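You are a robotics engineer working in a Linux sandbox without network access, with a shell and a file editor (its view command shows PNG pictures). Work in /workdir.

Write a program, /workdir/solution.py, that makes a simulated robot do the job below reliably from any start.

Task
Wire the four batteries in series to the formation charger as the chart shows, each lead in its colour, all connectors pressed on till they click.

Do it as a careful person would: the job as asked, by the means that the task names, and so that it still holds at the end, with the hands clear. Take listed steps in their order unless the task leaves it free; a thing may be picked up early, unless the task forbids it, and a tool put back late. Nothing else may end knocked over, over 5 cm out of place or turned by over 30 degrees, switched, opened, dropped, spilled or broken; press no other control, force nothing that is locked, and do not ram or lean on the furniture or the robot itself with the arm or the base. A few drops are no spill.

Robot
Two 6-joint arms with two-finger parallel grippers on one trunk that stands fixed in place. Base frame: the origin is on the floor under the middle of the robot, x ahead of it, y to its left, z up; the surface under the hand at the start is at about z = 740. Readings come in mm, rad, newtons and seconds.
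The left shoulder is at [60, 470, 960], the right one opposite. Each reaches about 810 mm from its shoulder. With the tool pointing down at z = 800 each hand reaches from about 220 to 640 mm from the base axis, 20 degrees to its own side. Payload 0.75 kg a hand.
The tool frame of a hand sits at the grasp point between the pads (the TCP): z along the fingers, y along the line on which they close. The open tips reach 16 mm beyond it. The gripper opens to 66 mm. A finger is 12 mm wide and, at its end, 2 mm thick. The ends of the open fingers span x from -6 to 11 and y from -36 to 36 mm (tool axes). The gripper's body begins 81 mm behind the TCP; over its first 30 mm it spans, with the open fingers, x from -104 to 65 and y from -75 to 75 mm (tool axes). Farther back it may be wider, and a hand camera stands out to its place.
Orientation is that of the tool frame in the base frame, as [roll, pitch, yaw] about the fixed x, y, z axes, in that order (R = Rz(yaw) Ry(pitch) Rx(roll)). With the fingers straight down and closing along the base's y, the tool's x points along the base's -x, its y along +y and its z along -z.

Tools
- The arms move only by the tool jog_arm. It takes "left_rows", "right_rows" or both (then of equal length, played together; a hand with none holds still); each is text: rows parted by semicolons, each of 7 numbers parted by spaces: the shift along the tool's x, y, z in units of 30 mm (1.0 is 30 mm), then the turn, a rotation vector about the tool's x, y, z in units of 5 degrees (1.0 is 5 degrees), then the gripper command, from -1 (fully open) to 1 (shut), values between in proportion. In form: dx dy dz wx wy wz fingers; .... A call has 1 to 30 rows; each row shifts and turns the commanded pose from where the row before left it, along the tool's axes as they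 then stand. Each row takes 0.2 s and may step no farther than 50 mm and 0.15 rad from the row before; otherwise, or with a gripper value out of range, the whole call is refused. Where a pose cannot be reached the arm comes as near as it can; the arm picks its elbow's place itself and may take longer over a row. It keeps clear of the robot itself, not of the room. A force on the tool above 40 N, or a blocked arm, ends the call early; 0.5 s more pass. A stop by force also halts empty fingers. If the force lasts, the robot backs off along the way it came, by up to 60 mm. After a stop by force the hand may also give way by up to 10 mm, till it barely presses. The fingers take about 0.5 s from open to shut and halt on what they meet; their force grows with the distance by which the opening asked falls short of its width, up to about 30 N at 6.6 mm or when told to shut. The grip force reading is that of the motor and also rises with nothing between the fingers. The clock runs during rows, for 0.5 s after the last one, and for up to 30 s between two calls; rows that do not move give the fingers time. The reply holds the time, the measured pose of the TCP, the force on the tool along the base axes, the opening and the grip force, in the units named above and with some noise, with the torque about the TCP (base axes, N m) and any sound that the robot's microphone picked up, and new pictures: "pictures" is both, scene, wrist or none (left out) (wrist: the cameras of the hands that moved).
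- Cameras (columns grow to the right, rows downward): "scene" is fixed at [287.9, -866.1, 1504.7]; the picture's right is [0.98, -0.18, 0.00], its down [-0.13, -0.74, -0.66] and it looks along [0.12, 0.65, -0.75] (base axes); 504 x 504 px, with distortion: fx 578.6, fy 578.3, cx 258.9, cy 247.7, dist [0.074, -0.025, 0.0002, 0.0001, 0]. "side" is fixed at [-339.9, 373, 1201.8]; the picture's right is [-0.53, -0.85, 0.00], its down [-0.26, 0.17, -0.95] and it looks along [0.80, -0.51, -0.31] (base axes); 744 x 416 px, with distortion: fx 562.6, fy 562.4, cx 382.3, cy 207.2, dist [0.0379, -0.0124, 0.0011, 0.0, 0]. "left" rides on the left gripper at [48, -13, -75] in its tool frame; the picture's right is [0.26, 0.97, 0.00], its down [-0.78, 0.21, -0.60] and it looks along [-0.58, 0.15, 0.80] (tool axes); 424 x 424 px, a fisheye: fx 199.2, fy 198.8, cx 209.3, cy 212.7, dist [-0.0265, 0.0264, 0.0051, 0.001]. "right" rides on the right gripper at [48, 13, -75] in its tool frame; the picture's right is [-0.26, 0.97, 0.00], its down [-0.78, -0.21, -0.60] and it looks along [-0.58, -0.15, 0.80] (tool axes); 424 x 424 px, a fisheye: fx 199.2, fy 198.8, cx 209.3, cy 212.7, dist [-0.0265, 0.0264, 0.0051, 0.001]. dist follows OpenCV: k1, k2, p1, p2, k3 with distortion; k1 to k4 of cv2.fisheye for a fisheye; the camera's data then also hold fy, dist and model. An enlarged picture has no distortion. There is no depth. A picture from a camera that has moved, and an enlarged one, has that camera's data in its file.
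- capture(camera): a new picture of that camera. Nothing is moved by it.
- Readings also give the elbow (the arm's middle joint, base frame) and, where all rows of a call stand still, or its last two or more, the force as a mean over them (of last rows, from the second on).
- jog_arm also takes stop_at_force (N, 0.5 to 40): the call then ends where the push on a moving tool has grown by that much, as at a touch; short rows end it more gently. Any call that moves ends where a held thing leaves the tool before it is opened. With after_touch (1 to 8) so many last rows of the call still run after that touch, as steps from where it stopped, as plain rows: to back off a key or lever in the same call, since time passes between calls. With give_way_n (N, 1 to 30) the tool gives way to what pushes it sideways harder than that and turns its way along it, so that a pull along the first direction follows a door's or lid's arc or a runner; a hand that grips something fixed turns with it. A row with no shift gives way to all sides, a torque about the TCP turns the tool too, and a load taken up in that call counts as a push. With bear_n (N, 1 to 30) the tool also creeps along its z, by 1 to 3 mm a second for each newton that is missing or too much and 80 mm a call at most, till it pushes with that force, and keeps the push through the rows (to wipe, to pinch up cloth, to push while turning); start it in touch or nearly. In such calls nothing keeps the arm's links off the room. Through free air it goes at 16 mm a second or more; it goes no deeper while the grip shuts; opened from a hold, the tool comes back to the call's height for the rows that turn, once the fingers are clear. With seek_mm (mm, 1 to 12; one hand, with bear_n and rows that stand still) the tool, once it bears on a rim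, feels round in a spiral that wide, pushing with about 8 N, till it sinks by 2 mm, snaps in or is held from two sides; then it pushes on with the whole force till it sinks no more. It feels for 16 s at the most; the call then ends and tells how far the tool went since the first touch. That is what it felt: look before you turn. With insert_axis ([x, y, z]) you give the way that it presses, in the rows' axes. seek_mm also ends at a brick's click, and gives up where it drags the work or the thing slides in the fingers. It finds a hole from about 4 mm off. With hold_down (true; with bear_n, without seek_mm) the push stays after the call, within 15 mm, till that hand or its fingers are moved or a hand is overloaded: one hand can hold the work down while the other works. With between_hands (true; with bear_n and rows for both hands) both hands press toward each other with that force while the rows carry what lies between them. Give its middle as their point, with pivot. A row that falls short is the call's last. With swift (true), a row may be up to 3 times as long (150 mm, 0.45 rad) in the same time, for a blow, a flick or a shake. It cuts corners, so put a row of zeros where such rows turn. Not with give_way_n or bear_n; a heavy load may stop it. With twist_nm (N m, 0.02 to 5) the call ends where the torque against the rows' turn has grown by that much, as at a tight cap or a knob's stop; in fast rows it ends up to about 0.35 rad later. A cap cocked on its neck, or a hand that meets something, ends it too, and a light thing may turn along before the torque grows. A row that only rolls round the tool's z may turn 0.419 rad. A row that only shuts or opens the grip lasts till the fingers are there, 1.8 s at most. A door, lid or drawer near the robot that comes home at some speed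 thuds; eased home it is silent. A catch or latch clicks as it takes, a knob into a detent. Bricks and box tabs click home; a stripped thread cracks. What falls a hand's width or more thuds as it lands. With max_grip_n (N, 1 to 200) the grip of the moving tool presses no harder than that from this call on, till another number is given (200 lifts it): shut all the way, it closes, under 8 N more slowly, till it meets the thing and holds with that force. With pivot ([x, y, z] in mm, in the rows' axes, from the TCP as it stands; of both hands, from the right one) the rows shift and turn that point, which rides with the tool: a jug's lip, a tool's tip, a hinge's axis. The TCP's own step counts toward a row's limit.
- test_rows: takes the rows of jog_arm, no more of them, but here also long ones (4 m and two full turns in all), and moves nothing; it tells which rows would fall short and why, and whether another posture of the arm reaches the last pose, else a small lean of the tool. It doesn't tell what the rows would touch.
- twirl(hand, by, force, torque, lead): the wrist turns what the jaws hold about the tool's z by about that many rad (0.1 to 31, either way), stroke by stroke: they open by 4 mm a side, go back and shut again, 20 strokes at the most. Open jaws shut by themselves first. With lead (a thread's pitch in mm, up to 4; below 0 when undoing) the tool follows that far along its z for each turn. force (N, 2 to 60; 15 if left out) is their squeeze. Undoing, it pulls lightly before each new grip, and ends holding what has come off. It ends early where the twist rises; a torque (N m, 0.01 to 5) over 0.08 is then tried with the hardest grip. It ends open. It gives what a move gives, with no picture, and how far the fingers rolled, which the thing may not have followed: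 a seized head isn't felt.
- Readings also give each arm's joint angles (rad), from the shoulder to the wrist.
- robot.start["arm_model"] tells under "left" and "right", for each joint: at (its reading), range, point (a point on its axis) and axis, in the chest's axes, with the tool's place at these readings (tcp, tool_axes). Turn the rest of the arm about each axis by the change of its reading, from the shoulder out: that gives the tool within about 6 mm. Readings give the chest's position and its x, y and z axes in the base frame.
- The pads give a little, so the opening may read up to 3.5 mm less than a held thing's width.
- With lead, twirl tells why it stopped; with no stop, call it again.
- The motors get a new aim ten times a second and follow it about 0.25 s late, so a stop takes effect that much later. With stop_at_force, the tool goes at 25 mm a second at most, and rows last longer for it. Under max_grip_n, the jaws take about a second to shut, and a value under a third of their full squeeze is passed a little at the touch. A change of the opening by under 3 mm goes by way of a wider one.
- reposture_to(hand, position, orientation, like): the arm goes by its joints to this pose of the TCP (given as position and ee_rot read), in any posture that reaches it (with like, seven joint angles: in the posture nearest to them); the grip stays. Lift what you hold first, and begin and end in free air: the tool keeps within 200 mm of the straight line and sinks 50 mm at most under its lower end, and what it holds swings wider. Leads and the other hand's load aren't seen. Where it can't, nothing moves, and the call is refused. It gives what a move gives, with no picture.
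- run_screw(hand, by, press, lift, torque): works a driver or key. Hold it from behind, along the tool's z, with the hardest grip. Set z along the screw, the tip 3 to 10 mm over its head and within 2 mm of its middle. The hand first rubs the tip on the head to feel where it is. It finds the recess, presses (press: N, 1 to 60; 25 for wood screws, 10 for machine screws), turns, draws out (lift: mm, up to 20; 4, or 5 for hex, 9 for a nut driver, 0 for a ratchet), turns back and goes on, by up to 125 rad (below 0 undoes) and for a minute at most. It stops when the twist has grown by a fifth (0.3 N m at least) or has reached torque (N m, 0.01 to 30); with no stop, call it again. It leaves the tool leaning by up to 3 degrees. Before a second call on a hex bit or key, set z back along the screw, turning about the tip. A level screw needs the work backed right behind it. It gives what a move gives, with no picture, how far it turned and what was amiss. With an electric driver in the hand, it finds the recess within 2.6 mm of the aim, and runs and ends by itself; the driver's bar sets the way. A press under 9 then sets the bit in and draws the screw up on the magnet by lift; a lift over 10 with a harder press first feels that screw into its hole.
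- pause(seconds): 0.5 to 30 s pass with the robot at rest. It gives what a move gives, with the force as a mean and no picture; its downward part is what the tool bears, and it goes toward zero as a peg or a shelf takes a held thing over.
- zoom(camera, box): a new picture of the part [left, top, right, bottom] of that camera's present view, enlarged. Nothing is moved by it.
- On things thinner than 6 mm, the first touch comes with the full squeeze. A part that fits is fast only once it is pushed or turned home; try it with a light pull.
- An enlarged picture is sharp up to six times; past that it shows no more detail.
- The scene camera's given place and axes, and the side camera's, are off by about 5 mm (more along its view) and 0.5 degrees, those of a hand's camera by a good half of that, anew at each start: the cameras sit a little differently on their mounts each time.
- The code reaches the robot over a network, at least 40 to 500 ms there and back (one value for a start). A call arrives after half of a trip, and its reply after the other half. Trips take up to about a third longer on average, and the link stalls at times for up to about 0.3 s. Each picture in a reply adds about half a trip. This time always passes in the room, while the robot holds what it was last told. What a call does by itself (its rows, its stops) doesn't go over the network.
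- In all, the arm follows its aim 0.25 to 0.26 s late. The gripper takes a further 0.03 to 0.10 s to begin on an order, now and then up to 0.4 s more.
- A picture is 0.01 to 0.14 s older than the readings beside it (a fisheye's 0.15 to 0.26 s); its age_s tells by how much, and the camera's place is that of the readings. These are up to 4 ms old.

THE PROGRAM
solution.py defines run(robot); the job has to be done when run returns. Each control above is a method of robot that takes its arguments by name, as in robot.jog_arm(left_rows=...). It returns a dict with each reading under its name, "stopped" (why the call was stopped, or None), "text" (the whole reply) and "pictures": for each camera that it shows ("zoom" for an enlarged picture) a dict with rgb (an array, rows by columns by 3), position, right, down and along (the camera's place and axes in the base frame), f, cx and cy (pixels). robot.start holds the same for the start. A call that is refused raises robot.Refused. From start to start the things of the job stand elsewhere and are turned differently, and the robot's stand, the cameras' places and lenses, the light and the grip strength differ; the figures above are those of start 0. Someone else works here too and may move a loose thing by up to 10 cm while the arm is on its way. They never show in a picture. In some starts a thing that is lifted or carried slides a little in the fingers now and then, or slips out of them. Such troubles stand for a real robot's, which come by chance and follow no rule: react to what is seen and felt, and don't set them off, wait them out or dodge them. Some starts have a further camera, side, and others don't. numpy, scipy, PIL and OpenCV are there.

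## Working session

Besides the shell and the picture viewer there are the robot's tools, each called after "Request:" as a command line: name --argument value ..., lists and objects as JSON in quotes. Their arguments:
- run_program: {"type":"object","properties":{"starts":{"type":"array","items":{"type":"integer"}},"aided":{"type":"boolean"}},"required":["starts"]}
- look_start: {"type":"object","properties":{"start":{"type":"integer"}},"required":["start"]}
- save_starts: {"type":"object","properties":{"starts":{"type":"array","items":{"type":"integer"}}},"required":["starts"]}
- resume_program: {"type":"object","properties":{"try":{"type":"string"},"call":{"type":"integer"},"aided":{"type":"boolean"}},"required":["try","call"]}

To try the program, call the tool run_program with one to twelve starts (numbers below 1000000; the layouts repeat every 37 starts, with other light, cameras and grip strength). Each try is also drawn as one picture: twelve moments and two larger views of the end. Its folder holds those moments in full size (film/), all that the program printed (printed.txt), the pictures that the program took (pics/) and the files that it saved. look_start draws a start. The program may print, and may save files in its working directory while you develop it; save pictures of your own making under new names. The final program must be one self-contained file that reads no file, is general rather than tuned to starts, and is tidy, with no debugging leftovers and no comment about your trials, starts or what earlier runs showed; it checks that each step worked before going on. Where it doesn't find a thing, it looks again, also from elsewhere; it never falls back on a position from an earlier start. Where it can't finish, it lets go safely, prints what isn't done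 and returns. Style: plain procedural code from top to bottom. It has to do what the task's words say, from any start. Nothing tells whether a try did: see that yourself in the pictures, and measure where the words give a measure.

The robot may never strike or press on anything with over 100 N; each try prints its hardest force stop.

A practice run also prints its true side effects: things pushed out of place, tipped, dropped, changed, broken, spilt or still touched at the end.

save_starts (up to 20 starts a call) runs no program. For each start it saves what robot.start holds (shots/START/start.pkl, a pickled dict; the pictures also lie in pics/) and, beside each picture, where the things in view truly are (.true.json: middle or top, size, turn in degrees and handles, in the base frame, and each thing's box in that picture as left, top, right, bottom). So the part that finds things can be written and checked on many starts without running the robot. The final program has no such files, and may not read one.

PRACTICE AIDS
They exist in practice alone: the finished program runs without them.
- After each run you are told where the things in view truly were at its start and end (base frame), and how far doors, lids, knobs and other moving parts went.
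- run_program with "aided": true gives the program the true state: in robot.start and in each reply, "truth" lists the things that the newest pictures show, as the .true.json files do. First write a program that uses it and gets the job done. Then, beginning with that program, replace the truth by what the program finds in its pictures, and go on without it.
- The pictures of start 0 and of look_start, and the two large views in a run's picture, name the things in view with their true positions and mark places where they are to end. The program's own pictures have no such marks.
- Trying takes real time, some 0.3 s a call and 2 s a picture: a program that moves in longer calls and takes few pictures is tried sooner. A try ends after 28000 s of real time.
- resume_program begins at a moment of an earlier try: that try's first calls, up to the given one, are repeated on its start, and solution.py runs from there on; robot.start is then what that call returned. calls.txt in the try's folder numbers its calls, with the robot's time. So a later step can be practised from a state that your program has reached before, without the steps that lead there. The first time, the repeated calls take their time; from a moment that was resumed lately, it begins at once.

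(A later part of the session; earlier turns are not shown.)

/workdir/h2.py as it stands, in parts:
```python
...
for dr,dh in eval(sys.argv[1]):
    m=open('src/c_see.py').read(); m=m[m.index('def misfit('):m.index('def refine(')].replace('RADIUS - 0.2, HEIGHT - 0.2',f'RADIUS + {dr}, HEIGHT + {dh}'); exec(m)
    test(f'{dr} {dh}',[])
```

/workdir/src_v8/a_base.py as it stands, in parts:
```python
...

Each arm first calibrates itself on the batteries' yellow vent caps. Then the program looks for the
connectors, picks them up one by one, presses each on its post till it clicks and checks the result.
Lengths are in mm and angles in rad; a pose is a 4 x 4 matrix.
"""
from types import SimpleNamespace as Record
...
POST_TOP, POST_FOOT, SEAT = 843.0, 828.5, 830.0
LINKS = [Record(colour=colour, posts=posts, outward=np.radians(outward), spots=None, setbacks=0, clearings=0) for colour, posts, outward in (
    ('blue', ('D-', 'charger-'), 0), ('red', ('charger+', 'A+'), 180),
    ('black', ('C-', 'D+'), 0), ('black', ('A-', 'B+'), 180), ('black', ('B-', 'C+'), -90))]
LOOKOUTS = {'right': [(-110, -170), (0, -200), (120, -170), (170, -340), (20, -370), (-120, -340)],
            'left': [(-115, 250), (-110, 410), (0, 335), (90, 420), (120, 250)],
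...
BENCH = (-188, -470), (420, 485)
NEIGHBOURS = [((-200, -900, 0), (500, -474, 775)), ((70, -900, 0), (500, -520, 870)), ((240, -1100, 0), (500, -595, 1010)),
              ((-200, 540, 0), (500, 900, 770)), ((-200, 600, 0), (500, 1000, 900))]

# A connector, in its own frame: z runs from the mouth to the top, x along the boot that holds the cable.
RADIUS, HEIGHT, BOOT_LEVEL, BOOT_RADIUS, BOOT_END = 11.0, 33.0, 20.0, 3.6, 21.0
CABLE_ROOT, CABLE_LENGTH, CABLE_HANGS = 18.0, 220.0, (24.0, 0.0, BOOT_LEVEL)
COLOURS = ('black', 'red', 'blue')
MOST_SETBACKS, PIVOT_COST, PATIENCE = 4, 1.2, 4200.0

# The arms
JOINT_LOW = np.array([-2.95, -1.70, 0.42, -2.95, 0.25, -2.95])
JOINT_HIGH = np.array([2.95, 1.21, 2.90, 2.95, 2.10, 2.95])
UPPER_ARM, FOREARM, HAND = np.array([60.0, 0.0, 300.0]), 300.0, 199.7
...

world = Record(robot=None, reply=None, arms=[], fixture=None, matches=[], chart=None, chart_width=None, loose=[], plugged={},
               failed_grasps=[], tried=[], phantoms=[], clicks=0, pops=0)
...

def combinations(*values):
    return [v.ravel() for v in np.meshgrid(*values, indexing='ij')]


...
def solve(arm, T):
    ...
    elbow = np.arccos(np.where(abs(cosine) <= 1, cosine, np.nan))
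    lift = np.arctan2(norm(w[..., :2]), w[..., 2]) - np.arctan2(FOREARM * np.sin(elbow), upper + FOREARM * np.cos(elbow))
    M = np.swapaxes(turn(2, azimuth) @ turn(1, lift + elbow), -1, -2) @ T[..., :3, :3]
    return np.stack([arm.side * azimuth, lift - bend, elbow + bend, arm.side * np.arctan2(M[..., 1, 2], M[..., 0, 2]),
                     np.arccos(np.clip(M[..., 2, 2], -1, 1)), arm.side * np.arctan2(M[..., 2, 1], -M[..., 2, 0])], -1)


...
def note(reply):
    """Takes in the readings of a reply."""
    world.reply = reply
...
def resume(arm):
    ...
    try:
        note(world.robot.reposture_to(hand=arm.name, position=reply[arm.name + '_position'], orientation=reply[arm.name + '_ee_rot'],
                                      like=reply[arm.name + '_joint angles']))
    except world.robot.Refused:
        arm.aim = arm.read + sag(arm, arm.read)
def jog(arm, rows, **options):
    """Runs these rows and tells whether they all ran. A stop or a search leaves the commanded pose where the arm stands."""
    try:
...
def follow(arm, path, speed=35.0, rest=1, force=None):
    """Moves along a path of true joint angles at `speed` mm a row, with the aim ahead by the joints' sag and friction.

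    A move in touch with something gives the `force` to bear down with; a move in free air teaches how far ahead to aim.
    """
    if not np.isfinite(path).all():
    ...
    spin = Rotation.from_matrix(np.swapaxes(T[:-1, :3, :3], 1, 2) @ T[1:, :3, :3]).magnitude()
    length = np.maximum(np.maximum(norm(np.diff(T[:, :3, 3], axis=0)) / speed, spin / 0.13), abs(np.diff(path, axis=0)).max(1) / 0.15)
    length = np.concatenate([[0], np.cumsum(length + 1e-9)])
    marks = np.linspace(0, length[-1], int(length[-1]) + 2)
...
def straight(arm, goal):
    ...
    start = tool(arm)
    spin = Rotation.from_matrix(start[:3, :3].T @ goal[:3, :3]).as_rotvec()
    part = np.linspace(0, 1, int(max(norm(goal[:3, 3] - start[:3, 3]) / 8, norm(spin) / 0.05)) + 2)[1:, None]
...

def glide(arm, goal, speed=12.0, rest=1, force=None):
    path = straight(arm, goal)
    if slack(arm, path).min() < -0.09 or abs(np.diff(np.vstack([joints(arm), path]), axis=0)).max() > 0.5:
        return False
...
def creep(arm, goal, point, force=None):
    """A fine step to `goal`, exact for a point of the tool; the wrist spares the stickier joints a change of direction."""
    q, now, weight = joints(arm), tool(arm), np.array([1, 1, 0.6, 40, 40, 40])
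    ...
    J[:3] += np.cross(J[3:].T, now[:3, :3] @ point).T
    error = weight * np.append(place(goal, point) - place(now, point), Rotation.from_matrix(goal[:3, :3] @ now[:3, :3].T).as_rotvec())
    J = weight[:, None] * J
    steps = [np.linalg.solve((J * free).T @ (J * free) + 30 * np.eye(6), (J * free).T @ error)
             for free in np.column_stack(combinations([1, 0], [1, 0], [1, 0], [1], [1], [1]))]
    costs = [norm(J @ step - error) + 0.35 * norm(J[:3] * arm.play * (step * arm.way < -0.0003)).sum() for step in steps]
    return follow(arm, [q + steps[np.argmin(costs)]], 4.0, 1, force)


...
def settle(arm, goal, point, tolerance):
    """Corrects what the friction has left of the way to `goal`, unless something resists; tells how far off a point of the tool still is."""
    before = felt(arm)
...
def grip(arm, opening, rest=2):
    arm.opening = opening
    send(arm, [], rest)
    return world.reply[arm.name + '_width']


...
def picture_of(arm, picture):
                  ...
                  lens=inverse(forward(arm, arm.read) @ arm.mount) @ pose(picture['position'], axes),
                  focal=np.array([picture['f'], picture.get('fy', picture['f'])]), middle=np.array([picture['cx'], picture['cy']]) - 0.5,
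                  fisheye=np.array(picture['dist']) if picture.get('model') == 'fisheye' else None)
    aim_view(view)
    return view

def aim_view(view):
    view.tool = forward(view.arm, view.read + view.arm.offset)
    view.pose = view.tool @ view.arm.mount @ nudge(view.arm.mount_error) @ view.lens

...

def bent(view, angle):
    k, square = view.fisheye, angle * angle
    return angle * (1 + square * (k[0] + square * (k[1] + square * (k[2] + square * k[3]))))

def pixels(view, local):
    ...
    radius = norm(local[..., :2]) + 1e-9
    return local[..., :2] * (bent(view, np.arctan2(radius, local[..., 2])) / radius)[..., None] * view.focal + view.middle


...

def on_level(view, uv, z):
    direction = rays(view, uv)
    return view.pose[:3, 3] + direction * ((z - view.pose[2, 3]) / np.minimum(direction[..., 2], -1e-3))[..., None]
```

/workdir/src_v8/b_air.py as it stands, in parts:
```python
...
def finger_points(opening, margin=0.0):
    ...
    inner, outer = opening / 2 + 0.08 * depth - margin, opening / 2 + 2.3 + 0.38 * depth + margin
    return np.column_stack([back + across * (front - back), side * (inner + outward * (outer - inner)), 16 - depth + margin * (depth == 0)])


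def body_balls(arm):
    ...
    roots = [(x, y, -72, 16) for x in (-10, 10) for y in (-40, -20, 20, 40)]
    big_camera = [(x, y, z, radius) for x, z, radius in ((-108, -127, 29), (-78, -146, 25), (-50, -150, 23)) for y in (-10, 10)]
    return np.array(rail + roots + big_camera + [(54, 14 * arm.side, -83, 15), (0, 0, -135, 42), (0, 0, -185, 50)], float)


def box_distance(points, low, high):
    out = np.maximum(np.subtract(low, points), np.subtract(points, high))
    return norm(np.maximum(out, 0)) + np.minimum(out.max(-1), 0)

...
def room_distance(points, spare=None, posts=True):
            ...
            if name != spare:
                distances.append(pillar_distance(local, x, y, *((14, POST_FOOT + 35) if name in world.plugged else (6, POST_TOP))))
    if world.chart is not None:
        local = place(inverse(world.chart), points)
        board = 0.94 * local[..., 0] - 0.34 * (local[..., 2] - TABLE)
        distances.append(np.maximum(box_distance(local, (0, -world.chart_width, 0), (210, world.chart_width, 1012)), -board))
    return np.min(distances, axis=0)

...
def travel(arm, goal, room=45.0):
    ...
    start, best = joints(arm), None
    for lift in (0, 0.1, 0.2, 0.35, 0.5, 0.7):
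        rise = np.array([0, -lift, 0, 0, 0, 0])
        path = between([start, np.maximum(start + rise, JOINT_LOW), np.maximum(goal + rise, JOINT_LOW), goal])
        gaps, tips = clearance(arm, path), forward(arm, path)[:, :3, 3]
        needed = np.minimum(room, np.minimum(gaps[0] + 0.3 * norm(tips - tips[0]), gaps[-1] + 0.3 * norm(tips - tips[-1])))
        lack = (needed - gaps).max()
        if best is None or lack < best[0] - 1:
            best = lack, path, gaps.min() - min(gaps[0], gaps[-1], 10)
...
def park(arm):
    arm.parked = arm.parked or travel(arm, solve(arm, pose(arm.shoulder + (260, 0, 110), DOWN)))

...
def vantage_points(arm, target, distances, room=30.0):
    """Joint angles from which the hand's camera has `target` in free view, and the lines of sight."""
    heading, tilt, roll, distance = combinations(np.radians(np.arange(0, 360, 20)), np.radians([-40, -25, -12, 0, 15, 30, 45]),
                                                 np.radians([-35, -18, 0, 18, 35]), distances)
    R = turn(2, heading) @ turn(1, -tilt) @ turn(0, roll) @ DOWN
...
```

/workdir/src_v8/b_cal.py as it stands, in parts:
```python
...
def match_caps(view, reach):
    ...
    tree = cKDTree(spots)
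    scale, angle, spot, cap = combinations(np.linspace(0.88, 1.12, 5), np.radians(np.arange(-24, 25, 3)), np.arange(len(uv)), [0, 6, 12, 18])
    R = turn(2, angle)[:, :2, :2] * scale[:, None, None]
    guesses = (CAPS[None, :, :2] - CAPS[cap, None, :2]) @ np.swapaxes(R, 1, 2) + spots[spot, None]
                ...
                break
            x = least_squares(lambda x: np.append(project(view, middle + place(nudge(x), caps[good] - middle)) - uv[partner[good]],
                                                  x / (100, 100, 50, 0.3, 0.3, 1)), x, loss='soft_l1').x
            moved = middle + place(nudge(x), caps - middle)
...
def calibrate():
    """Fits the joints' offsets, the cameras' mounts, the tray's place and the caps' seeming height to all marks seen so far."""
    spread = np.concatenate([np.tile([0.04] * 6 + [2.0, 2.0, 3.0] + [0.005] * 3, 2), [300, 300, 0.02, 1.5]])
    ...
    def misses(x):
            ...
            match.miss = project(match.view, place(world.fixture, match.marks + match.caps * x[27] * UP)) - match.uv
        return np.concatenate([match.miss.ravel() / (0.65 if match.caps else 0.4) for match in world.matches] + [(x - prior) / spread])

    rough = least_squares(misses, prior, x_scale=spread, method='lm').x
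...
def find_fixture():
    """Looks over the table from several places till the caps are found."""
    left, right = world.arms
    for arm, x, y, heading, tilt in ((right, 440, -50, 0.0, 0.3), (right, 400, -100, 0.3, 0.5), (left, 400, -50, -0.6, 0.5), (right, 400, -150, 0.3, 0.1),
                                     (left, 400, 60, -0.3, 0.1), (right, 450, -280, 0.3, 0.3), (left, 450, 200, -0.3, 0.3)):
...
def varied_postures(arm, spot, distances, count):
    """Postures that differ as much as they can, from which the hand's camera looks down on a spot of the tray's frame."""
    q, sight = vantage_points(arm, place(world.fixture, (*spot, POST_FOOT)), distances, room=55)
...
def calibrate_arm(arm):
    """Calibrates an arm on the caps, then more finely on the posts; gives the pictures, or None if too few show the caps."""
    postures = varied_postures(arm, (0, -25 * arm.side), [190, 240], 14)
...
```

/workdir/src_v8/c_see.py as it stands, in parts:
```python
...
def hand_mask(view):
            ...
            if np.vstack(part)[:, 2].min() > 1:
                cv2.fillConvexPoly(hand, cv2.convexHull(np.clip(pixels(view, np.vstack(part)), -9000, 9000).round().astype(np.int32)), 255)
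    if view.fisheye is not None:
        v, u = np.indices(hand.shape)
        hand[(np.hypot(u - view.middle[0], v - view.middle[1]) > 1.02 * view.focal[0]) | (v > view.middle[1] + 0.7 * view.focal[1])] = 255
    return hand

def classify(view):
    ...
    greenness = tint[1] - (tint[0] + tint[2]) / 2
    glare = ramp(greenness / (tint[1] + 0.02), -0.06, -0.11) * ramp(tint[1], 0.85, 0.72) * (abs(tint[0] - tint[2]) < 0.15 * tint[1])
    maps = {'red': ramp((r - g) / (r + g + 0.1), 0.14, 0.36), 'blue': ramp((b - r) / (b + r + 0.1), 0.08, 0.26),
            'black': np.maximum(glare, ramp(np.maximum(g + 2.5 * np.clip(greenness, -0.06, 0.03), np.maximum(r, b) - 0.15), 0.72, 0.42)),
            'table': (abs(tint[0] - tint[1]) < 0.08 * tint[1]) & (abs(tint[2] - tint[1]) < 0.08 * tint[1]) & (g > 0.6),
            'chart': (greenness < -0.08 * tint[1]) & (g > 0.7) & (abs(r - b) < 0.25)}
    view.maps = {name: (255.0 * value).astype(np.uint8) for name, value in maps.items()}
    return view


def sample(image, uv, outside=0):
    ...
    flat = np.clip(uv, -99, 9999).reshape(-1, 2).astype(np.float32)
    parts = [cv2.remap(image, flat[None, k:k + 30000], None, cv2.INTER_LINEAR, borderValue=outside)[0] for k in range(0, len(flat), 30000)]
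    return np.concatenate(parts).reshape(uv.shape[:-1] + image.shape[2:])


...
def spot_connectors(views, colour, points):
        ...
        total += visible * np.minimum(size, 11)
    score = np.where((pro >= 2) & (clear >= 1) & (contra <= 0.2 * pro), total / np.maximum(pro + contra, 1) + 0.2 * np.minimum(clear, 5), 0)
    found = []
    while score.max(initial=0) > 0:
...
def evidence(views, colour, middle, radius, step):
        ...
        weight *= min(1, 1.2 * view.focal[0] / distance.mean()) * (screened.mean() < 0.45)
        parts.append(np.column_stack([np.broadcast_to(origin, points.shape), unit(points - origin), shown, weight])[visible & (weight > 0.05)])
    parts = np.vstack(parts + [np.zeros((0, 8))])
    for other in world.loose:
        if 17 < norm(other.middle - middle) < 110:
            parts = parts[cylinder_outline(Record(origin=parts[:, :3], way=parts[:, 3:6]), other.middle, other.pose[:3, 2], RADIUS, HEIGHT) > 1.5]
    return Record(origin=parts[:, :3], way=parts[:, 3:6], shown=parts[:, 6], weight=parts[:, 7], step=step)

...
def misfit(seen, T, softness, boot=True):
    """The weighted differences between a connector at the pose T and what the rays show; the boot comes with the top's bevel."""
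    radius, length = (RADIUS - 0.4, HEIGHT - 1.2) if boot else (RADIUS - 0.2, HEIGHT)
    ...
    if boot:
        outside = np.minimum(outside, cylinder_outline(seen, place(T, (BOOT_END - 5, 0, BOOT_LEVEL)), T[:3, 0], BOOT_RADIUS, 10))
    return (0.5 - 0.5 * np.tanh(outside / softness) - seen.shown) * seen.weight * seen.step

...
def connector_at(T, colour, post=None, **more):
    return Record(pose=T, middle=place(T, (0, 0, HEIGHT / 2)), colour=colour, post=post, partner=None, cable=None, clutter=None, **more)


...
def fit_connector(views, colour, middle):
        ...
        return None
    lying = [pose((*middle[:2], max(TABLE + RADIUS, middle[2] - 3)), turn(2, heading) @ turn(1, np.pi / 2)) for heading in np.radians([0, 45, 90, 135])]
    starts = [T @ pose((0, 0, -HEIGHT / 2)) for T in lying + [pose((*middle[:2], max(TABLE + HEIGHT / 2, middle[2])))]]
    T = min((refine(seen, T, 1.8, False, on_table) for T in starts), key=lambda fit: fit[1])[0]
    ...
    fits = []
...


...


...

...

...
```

```bash
cd /workdir && cat > tidy1.py <<'EOF'
from ed import sub
import re
sub('src/a_base.py',[
('''Each arm first calibrates itself on the batteries' yellow vent caps. Then the program looks for the
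connectors, picks them up one by one, presses each on its post till it clicks and checks the result.
Lengths''','''Each arm first calibrates itself on the batteries' yellow vent caps. Then the program looks for the
connectors, follows the cables to pair them, picks them up one by one and presses each on its post
till a click is heard. In the end it looks whether any post is bare.
Lengths'''),
(('LINKS = [Record','LOOKOUTS ='),'''WIRING = [('blue', ('D-', 'charger-'), 0), ('red', ('charger+', 'A+'), 180),  # colour, posts, where the cable hangs
          ('black', ('C-', 'D+'), 0), ('black', ('A-', 'B+'), 180), ('black', ('B-', 'C+'), -90)]
'''),
('''NEIGHBOURS = [((-200, -900, 0), (500, -474, 775)), ((70, -900, 0), (500, -520, 870)), ((240, -1100, 0), (500, -595, 1010)),
              ((-200, 540, 0), (500, 900, 770)), ((-200, 600, 0), (500, 1000, 900))]
''','''NEIGHBOURS = [((-200, -900, 0), (500, -474, 775)), ((70, -900, 0), (500, -520, 870)),
              ((240, -1100, 0), (500, -595, 1010)), ((-200, 540, 0), (500, 900, 770)),
              ((-200, 600, 0), (500, 1000, 900))]
'''),
('''COLOURS = ('black', 'red', 'blue')
MOST_SETBACKS, PIVOT_COST, PATIENCE = 4, 1.2, 4200.0
''','''COLOURS = ('black', 'red', 'blue')

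# Failed attempts at a lead's second end before its first is plugged anew; seconds before the program gives up
MOST_SETBACKS, PATIENCE = 4, 4200.0
PIVOT_COST = 1.2
'''),
(("world = Record(robot=None","\n\n# ----"),'''world = Record()
'''),
('''def combinations(*values):
    return [v.ravel() for v in np.meshgrid(*values, indexing='ij')]
''','''def drawn_back(T, distance):
    return T @ pose((0, 0, -distance))


def spin_between(A, B):
    """The rotation vector from the pose A to the pose B, in A's axes."""
    return Rotation.from_matrix(A[:3, :3].T @ B[:3, :3]).as_rotvec()


def middle_of(T):
    """The middle of a connector at the pose T."""
    return place(T, (0, 0, HEIGHT / 2))


def in_fixture(points):
    """Points of the base frame, given in the tray's frame."""
    return place(inverse(world.fixture), points)


def angle_range(first, beyond, step):
    """Angles for a range of degrees."""
    return np.radians(np.arange(first, beyond, step))


def combinations(*values):
    return [v.ravel() for v in np.meshgrid(*values, indexing='ij')]
'''),
('''    lift = np.arctan2(norm(w[..., :2]), w[..., 2]) - np.arctan2(FOREARM * np.sin(elbow), upper + FOREARM * np.cos(elbow))
    M = np.swapaxes(turn(2, azimuth) @ turn(1, lift + elbow), -1, -2) @ T[..., :3, :3]
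    return np.stack([arm.side * azimuth, lift - bend, elbow + bend, arm.side * np.arctan2(M[..., 1, 2], M[..., 0, 2]),
                     np.arccos(np.clip(M[..., 2, 2], -1, 1)), arm.side * np.arctan2(M[..., 2, 1], -M[..., 2, 0])], -1)
''','''    pitch = np.arctan2(norm(w[..., :2]), w[..., 2])
    pitch = pitch - np.arctan2(FOREARM * np.sin(elbow), upper + FOREARM * np.cos(elbow))
    M = np.swapaxes(turn(2, azimuth) @ turn(1, pitch + elbow), -1, -2) @ T[..., :3, :3]
    return np.stack([arm.side * azimuth, pitch - bend, elbow + bend, arm.side * np.arctan2(M[..., 1, 2], M[..., 0, 2]),
                     np.arccos(np.clip(M[..., 2, 2], -1, 1)), arm.side * np.arctan2(M[..., 2, 1], -M[..., 2, 0])], -1)
'''),
('''    """Takes in the readings of a reply."""''','''    """Takes in the readings of a reply, and counts the clicks and pops that it tells of."""'''),
('''        note(world.robot.reposture_to(hand=arm.name, position=reply[arm.name + '_position'], orientation=reply[arm.name + '_ee_rot'],
                                      like=reply[arm.name + '_joint angles']))
''','''        note(world.robot.reposture_to(hand=arm.name, position=reply[arm.name + '_position'],
                                      orientation=reply[arm.name + '_ee_rot'], like=reply[arm.name + '_joint angles']))
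'''),
('''    """Runs these rows and tells whether they all ran. A stop or a search leaves the commanded pose where the arm stands."""''',
 '''    """Tells whether these rows all ran. A stop or a search leaves the commanded pose where the arm stands."""'''),
('''    """Moves along a path of true joint angles at `speed` mm a row, with the aim ahead by the joints' sag and friction.

    A move in touch with something gives the `force` to bear down with; a move in free air teaches how far ahead to aim.
''','''    """Moves along a path of true joint angles at `speed` mm a row, with the aim ahead by the joints' sag and friction.

    A move in touch with something gives the `force` to bear down with; one in free air teaches how far ahead to aim.
'''),
('''    length = np.maximum(np.maximum(norm(np.diff(T[:, :3, 3], axis=0)) / speed, spin / 0.13), abs(np.diff(path, axis=0)).max(1) / 0.15)
''','''    shift, swing = norm(np.diff(T[:, :3, 3], axis=0)), abs(np.diff(path, axis=0)).max(1)
    length = np.max([shift / speed, spin / 0.13, swing / 0.15], axis=0)
'''),
(('''    spin = Rotation.from_matrix(start[:3, :3].T @ goal''','\n\ndef glide'),'''    shift, spin = goal[:3, 3] - start[:3, 3], spin_between(start, goal)
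    part = np.linspace(0, 1, int(max(norm(shift) / 8, norm(spin) / 0.05)) + 2)[1:, None]
    return solve(arm, pose(start[:3, 3] + part * shift, start[:3, :3] @ Rotation.from_rotvec(part * spin).as_matrix()))
'''),
('''def glide(arm, goal, speed=12.0, rest=1, force=None):
''','''def glide(arm, goal, speed=12.0, rest=1, force=None):
    """Takes the tool straight to the pose `goal`; tells whether it could."""
'''),
('''    """A fine step to `goal`, exact for a point of the tool; the wrist spares the stickier joints a change of direction."""''',
 '''    """A fine step to `goal`, exact for a point of the tool; the wrist spares the stickier joints a turn back."""'''),
('''    error = weight * np.append(place(goal, point) - place(now, point), Rotation.from_matrix(goal[:3, :3] @ now[:3, :3].T).as_rotvec())
''','''    error = weight * np.append(place(goal, point) - place(now, point), now[:3, :3] @ spin_between(now, goal))
'''),
('''    costs = [norm(J @ step - error) + 0.35 * norm(J[:3] * arm.play * (step * arm.way < -0.0003)).sum() for step in steps]
''','''    costs = [norm(J @ step - error) + 0.35 * norm(J[:3] * arm.play * (step * arm.way < -0.0003)).sum()
             for step in steps]
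'''),
('''    """Corrects what the friction has left of the way to `goal`, unless something resists; tells how far off a point of the tool still is."""''',
 '''    """Creeps to `goal` unless something resists; tells how far off a point of the tool still is."""'''),
('''    arm.opening = opening
    send(arm, [], rest)
    return world.reply[arm.name + '_width']
''','''    arm.opening = opening
    send(arm, [], rest)
'''),
('''                  focal=np.array([picture['f'], picture.get('fy', picture['f'])]), middle=np.array([picture['cx'], picture['cy']]) - 0.5,
''','''                  focal=np.array([picture['f'], picture.get('fy', picture['f'])]),
                  middle=np.array([picture['cx'], picture['cy']]) - 0.5,
'''),
('''def aim_view(view):
''','''def aim_view(view):
    """Works out where the tool and the camera were for a picture, by the present calibration."""
'''),
('''def bent(view, angle):
''','''def bent(view, angle):
    """How far from a fisheye picture's middle, in focal lengths, a ray at this angle lies."""
'''),
('''    return local[..., :2] * (bent(view, np.arctan2(radius, local[..., 2])) / radius)[..., None] * view.focal + view.middle
''','''    scale = bent(view, np.arctan2(radius, local[..., 2])) / radius
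    return local[..., :2] * scale[..., None] * view.focal + view.middle
'''),
('''def on_level(view, uv, z):
''','''def on_level(view, uv, z):
    """Where the rays of these pixels come down to the height z."""
'''),
])
sub('src/b_air.py',[
('''    return np.column_stack([back + across * (front - back), side * (inner + outward * (outer - inner)), 16 - depth + margin * (depth == 0)])
''','''    return np.column_stack([back + across * (front - back), side * (inner + outward * (outer - inner)),
                            16 - depth + margin * (depth == 0)])
'''),
(('    big_camera =','\n\ndef box_distance'),'''    big_camera = [(x, y, z, radius) for x, z, radius in ((-108, -127, 29), (-78, -146, 25), (-50, -150, 23))
                  for y in (-10, 10)]
    small_camera, motor = [(54, 14 * arm.side, -83, 15)], [(0, 0, -135, 42), (0, 0, -185, 50)]
    return np.array(rail + roots + big_camera + small_camera + motor, float)
'''),
('''                distances.append(pillar_distance(local, x, y, *((14, POST_FOOT + 35) if name in world.plugged else (6, POST_TOP))))
''','''                radius, top = (14, POST_FOOT + 35) if name in world.plugged else (6, POST_TOP)
                distances.append(pillar_distance(local, x, y, radius, top))
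'''),
('''        distances.append(np.maximum(box_distance(local, (0, -world.chart_width, 0), (210, world.chart_width, 1012)), -board))
''','''        stand = box_distance(local, (0, -world.chart_width, 0), (210, world.chart_width, 1012))
        distances.append(np.maximum(stand, -board))
'''),
('''    for lift in (0, 0.1, 0.2, 0.35, 0.5, 0.7):
        rise = np.array([0, -lift, 0, 0, 0, 0])
''','''    for angle in (0, 0.1, 0.2, 0.35, 0.5, 0.7):
        rise = np.array([0, -angle, 0, 0, 0, 0])
'''),
('''        needed = np.minimum(room, np.minimum(gaps[0] + 0.3 * norm(tips - tips[0]), gaps[-1] + 0.3 * norm(tips - tips[-1])))
        lack = (needed - gaps).max()
''','''        needed = np.minimum(gaps[0] + 0.3 * norm(tips - tips[0]), gaps[-1] + 0.3 * norm(tips - tips[-1]))
        lack = (np.minimum(room, needed) - gaps).max()
'''),
('''    heading, tilt, roll, distance = combinations(np.radians(np.arange(0, 360, 20)), np.radians([-40, -25, -12, 0, 15, 30, 45]),
''','''    heading, tilt, roll, distance = combinations(angle_range(0, 360, 20), np.radians([-40, -25, -12, 0, 15, 30, 45]),
'''),
])
sub('src/b_cal.py',[
('''    scale, angle, spot, cap = combinations(np.linspace(0.88, 1.12, 5), np.radians(np.arange(-24, 25, 3)), np.arange(len(uv)), [0, 6, 12, 18])
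''','''    scale, angle, spot, cap = combinations(np.linspace(0.88, 1.12, 5), angle_range(-24, 25, 3), np.arange(len(uv)),
                                           [0, 6, 12, 18])
'''),
('''            x = least_squares(lambda x: np.append(project(view, middle + place(nudge(x), caps[good] - middle)) - uv[partner[good]],
''','''            marks, targets = caps[good] - middle, uv[partner[good]]
            x = least_squares(lambda x: np.append(project(view, middle + place(nudge(x), marks)) - targets,
'''),
('''    """Fits the joints' offsets, the cameras' mounts, the tray's place and the caps' seeming height to all marks seen so far."""''',
 '''    """Fits the joints' offsets, the cameras' mounts, the tray's place and the caps' seeming height to all marks."""'''),
('''        return np.concatenate([match.miss.ravel() / (0.65 if match.caps else 0.4) for match in world.matches] + [(x - prior) / spread])
''','''        weighted = [match.miss.ravel() / (0.65 if match.caps else 0.4) for match in world.matches]
        return np.concatenate(weighted + [(x - prior) / spread])
'''),
('''    """Looks over the table from several places till the caps are found."""''','''    """Looks over the table from several places till the caps are found; gives the arm that saw them."""'''),
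(('    for arm, x, y, heading, tilt in','        travel(arm, solve'),'''    places = [(right, 440, -50, 0.0, 0.3), (right, 400, -100, 0.3, 0.5), (left, 400, -50, -0.6, 0.5),
              (right, 400, -150, 0.3, 0.1), (left, 400, 60, -0.3, 0.1), (right, 450, -280, 0.3, 0.3),
              (left, 450, 200, -0.3, 0.3)]
    for arm, x, y, heading, tilt in places:
'''),
('''    """Postures that differ as much as they can, from which the hand's camera looks down on a spot of the tray's frame."""''',
 '''    """Postures as different as can be, from which the hand's camera looks down on a spot of the tray's frame."""'''),
('''    """Calibrates an arm on the caps, then more finely on the posts; gives the pictures, or None if too few show the caps."""''',
 '''    """Calibrates an arm on the caps, then finely on the posts; gives the pictures, or None if too few show caps."""'''),
])
sub('src/c_see.py',[
('''                cv2.fillConvexPoly(hand, cv2.convexHull(np.clip(pixels(view, np.vstack(part)), -9000, 9000).round().astype(np.int32)), 255)
''','''                corners = np.clip(pixels(view, np.vstack(part)), -9000, 9000).round().astype(np.int32)
                cv2.fillConvexPoly(hand, cv2.convexHull(corners), 255)
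'''),
('''        hand[(np.hypot(u - view.middle[0], v - view.middle[1]) > 1.02 * view.focal[0]) | (v > view.middle[1] + 0.7 * view.focal[1])] = 255
''','''        hand[np.hypot(u - view.middle[0], v - view.middle[1]) > 1.02 * view.focal[0]] = 255
        hand[v > view.middle[1] + 0.7 * view.focal[1]] = 255
'''),
(('    glare = ramp(','    view.maps ='),'''    glare = ramp(greenness / (tint[1] + 0.02), -0.06, -0.11) * ramp(tint[1], 0.85, 0.72)
    glare = glare * (abs(tint[0] - tint[2]) < 0.15 * tint[1])
    brightness = np.maximum(g + 2.5 * np.clip(greenness, -0.06, 0.03), np.maximum(r, b) - 0.15)
    maps = {'red': ramp((r - g) / (r + g + 0.1), 0.14, 0.36),
            'blue': ramp((b - r) / (b + r + 0.1), 0.08, 0.26),
            'black': np.maximum(glare, ramp(brightness, 0.72, 0.42)),
            'table': (abs(tint[0] - tint[1]) < 0.08 * tint[1]) & (abs(tint[2] - tint[1]) < 0.08 * tint[1]) & (g > 0.6),
            'chart': (greenness < -0.08 * tint[1]) & (g > 0.7) & (abs(r - b) < 0.25)}
'''),
('''    parts = [cv2.remap(image, flat[None, k:k + 30000], None, cv2.INTER_LINEAR, borderValue=outside)[0] for k in range(0, len(flat), 30000)]
''','''    parts = [cv2.remap(image, flat[None, k:k + 30000], None, cv2.INTER_LINEAR, borderValue=outside)[0]
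             for k in range(0, len(flat), 30000)]
'''),
('''    score = np.where((pro >= 2) & (clear >= 1) & (contra <= 0.2 * pro), total / np.maximum(pro + contra, 1) + 0.2 * np.minimum(clear, 5), 0)
''','''    score = total / np.maximum(pro + contra, 1) + 0.2 * np.minimum(clear, 5)
    score[(pro < 2) | (clear < 1) | (contra > 0.2 * pro)] = 0
'''),
('''        parts.append(np.column_stack([np.broadcast_to(origin, points.shape), unit(points - origin), shown, weight])[visible & (weight > 0.05)])
''','''        part = np.column_stack([np.broadcast_to(origin, points.shape), unit(points - origin), shown, weight])
        parts.append(part[visible & (weight > 0.05)])
'''),
('''            parts = parts[cylinder_outline(Record(origin=parts[:, :3], way=parts[:, 3:6]), other.middle, other.pose[:3, 2], RADIUS, HEIGHT) > 1.5]
''','''            seen = Record(origin=parts[:, :3], way=parts[:, 3:6])
            parts = parts[cylinder_outline(seen, other.middle, other.pose[:3, 2], RADIUS, HEIGHT) > 1.5]
'''),
('''    """The weighted differences between a connector at the pose T and what the rays show; the boot comes with the top's bevel."""''',
 '''    """The weighted differences between what the rays show and a connector at the pose T, with its boot or without."""'''),
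('''        outside = np.minimum(outside, cylinder_outline(seen, place(T, (BOOT_END - 5, 0, BOOT_LEVEL)), T[:3, 0], BOOT_RADIUS, 10))
''','''        beside_boot = cylinder_outline(seen, place(T, (BOOT_END - 5, 0, BOOT_LEVEL)), T[:3, 0], BOOT_RADIUS, 10)
        outside = np.minimum(outside, beside_boot)
'''),
('''    return Record(pose=T, middle=place(T, (0, 0, HEIGHT / 2)), colour=colour, post=post, partner=None, cable=None, clutter=None, **more)
''','''    return Record(pose=T, middle=middle_of(T), colour=colour, post=post, partner=None, cable=None, clutter=None, **more)
'''),
(('    lying = [pose(','    T = min((refine(seen, T, 1.8'),'''    lying = [pose((*middle[:2], max(TABLE + RADIUS, middle[2] - 3)), turn(2, heading) @ turn(1, np.pi / 2))
             for heading in angle_range(0, 180, 45)]
    standing = pose((*middle[:2], max(TABLE + HEIGHT / 2, middle[2])))
    starts = [drawn_back(T, HEIGHT / 2) for T in lying + [standing]]
'''),
('''        fits.append((cost + 20 * (hollowness(views, end, HEIGHT) - hollowness(views, end, 0) + (end[2, 2] < -0.7)), fit))
''','''        reversed_signs = hollowness(views, end, HEIGHT) - hollowness(views, end, 0) + (end[2, 2] < -0.7)
        fits.append((cost + 20 * reversed_signs, fit))
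'''),
('''    return 4 * np.average(1 - seen.shown[inner], weights=seen.weight[inner]) + np.average(seen.shown[band], weights=seen.weight[band])
''','''    missing = np.average(1 - seen.shown[inner], weights=seen.weight[inner])
    return 4 * missing + np.average(seen.shown[band], weights=seen.weight[band])
'''),
('''        weight = visible * np.minimum(1, (1.3 * view.focal[0] / distance) ** 2) * np.where(bare | (colour == 'red'), 1, doubt)
''','''        sharpness = np.minimum(1, (1.3 * view.focal[0] / distance) ** 2)
        weight = visible * sharpness * np.where(bare | (colour == 'red'), 1, doubt)
'''),
('''        root, heading, rise = combinations(np.argsort(ring_costs[first])[:8], np.radians(np.arange(0, 360, 20)), np.radians(np.arange(-60, 90, 20)))
''','''        roots = np.argsort(ring_costs[first])[:8]
        root, heading, rise = combinations(roots, angle_range(0, 360, 20), angle_range(-60, 90, 20))
'''),
('''            ways = (np.cos(bend)[:, None, None] * way
                    + np.sin(bend)[:, None, None] * (np.cos(spin) * across + np.sin(spin) * np.cross(across, way))).reshape(-1, 3)
''','''            aside = np.cos(spin) * across + np.sin(spin) * np.cross(across, way)
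            ways = (np.cos(bend)[:, None, None] * way + np.sin(bend)[:, None, None] * aside).reshape(-1, 3)
'''),
('''            costs = cost[parents] + np.repeat(1.6 * bend ** 2, len(way)) + cable_doubt(views, colour, points) + 0.2 * inside
''','''            costs = cost[parents] + np.repeat(1.6 * bend ** 2, len(way))
            costs = costs + cable_doubt(views, colour, points) + 0.2 * inside
'''),
('''                total = cost + (0.25 * np.maximum(norm(course[:, -1, None] - rings[second]) - 4, 0) + ring_costs[second]).min(1)
''','''                miss = np.maximum(norm(course[:, -1, None] - rings[second]) - 4, 0)
                total = cost + (0.25 * miss + ring_costs[second]).min(1)
'''),
('''    return ways + [[(members[0], other)] + rest for other in members[1:] for rest in pairings([m for m in members[1:] if m != other], singles)]
''','''    for other in members[1:]:
        ways += [[(members[0], other)] + rest for rest in pairings([m for m in members[1:] if m != other], singles)]
    return ways
'''),
('''def best_vantage(arm, target, distances, cost):
    q, sight = vantage_points(arm, target, distances)
    if not len(q):
        return None, np.inf
    costs = cost(sight) + 0.06''','''def best_vantage(arm, target, distances):
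    """The joint angles from which an arm looks down on `target` best, and their cost."""
    q, sight = vantage_points(arm, target, distances)
    if not len(q):
        return None, np.inf
    costs = sight[:, 2] + 0.06'''),
('''    views, targets = [], [place(world.fixture, (x, y, level)) for x, y in lookouts]
    plans = []
    for target in targets:
        options = [(arm, *best_vantage(arm, target, distances, lambda sight: sight[:, 2])) for arm in world.arms]
''','''    views, plans = [], []
    for x, y in lookouts:
        target = place(world.fixture, (x, y, level))
        options = [(arm, *best_vantage(arm, target, distances)) for arm in world.arms]
'''),
('''    gaps = fixture_distance(points + 3 * UP)
    points = points[(room_distance(points + 3 * UP, posts=False) > 8) & ((points[:, 2] < TABLE + HEIGHT / 2) | (gaps < 50))]
''','''    borne = (points[:, 2] < TABLE + HEIGHT / 2) | (fixture_distance(points + 3 * UP) < 50)
    points = points[borne & (room_distance(points + 3 * UP, posts=False) > 8)]
'''),
('''    found = [connector_at(pose(spot - HEIGHT / 2 * UP), colour, flaw=9.0) for spot in spot_connectors(views, colour, points)[:count + 4]]
''','''    spots = spot_connectors(views, colour, points)[:count + 4]
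    found = [connector_at(pose(spot - HEIGHT / 2 * UP), colour, flaw=9.0) for spot in spots]
'''),
('''            if fit.flaw < (1.6 if second_round else 3.0) and not refuted and all(norm(fit.middle - other.middle) > 18 for other in found):
''','''            new = all(norm(fit.middle - other.middle) > 18 for other in found)
            if fit.flaw < (1.6 if second_round else 3.0) and new and not refuted:
'''),
('''    """Three enlarged pictures of a connector that show it from above and from its ends, if possible with bare table behind it."""''',
 '''    """Three enlarged pictures of a connector, from above and from its ends, if possible with bare table behind it."""'''),
('''        worth = np.minimum(np.min([norm(sight - other) for other in used], axis=0), 0.85) + end_on if used else -sight[:, 2]
''','''        worth = -sight[:, 2]
        if used:
            worth = np.minimum(np.min([norm(sight - other) for other in used], axis=0), 0.85) + end_on
'''),
('''    return points[(pro >= len(views) / 2 + 0.5) & (contra == 0) & (points[:, 2] > TABLE + 1) & (fixture_distance(points) > 3)]
''','''    in_the_open = (points[:, 2] > TABLE + 1) & (fixture_distance(points) > 3)
    return points[(pro >= len(views) / 2 + 0.5) & (contra == 0) & in_the_open]
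'''),
('''    start = inverse(connector.pose)

    def prior(T):
        return np.append(1.5 * (place(T, (0, 0, HEIGHT / 2)) - connector.middle), 60 * Rotation.from_matrix((start @ T)[:3, :3]).as_rotvec())
''','''
    def prior(T):
        return np.append(1.5 * (middle_of(T) - connector.middle), 60 * spin_between(connector.pose, T))
'''),
('''        spin = Rotation.from_matrix(held[:3, :3].T @ local[:3, :3]).as_rotvec()
''','''        spin = spin_between(held, local)
'''),
('''        group = [now @ pivoted(held, lean_of(held) + swing) @ pose((0, 0, slide)) for swing in swings for slide in (-8, -4, 0, 4, 8)]
''','''        group = [now @ pivoted(held, lean_of(held) + swing) @ pose((0, 0, slide))
                 for swing in swings for slide in (-8, -4, 0, 4, 8)]
'''),
('''    T = min((refine(seen, refine(rough, start, 1.2, True, prior)[0], 0.4, True, prior) for start in starts), key=lambda fit: fit[1])[0]
''','''    fits = [refine(seen, refine(rough, start, 1.2, True, prior)[0], 0.4, True, prior) for start in starts]
    T = min(fits, key=lambda fit: fit[1])[0]
'''),
])
EOF
python3 tidy1.py && grep -n "grip(" src/*.py | grep -v "^src/x\|exp.py"
```

```text
src/a_base.py:342:def grip(arm, opening, rest=2):
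src/e_act.py:31:                grip(arm, 0, 5)
src/e_act.py:58:    grip(arm, PICK_OPENING, 4)
```

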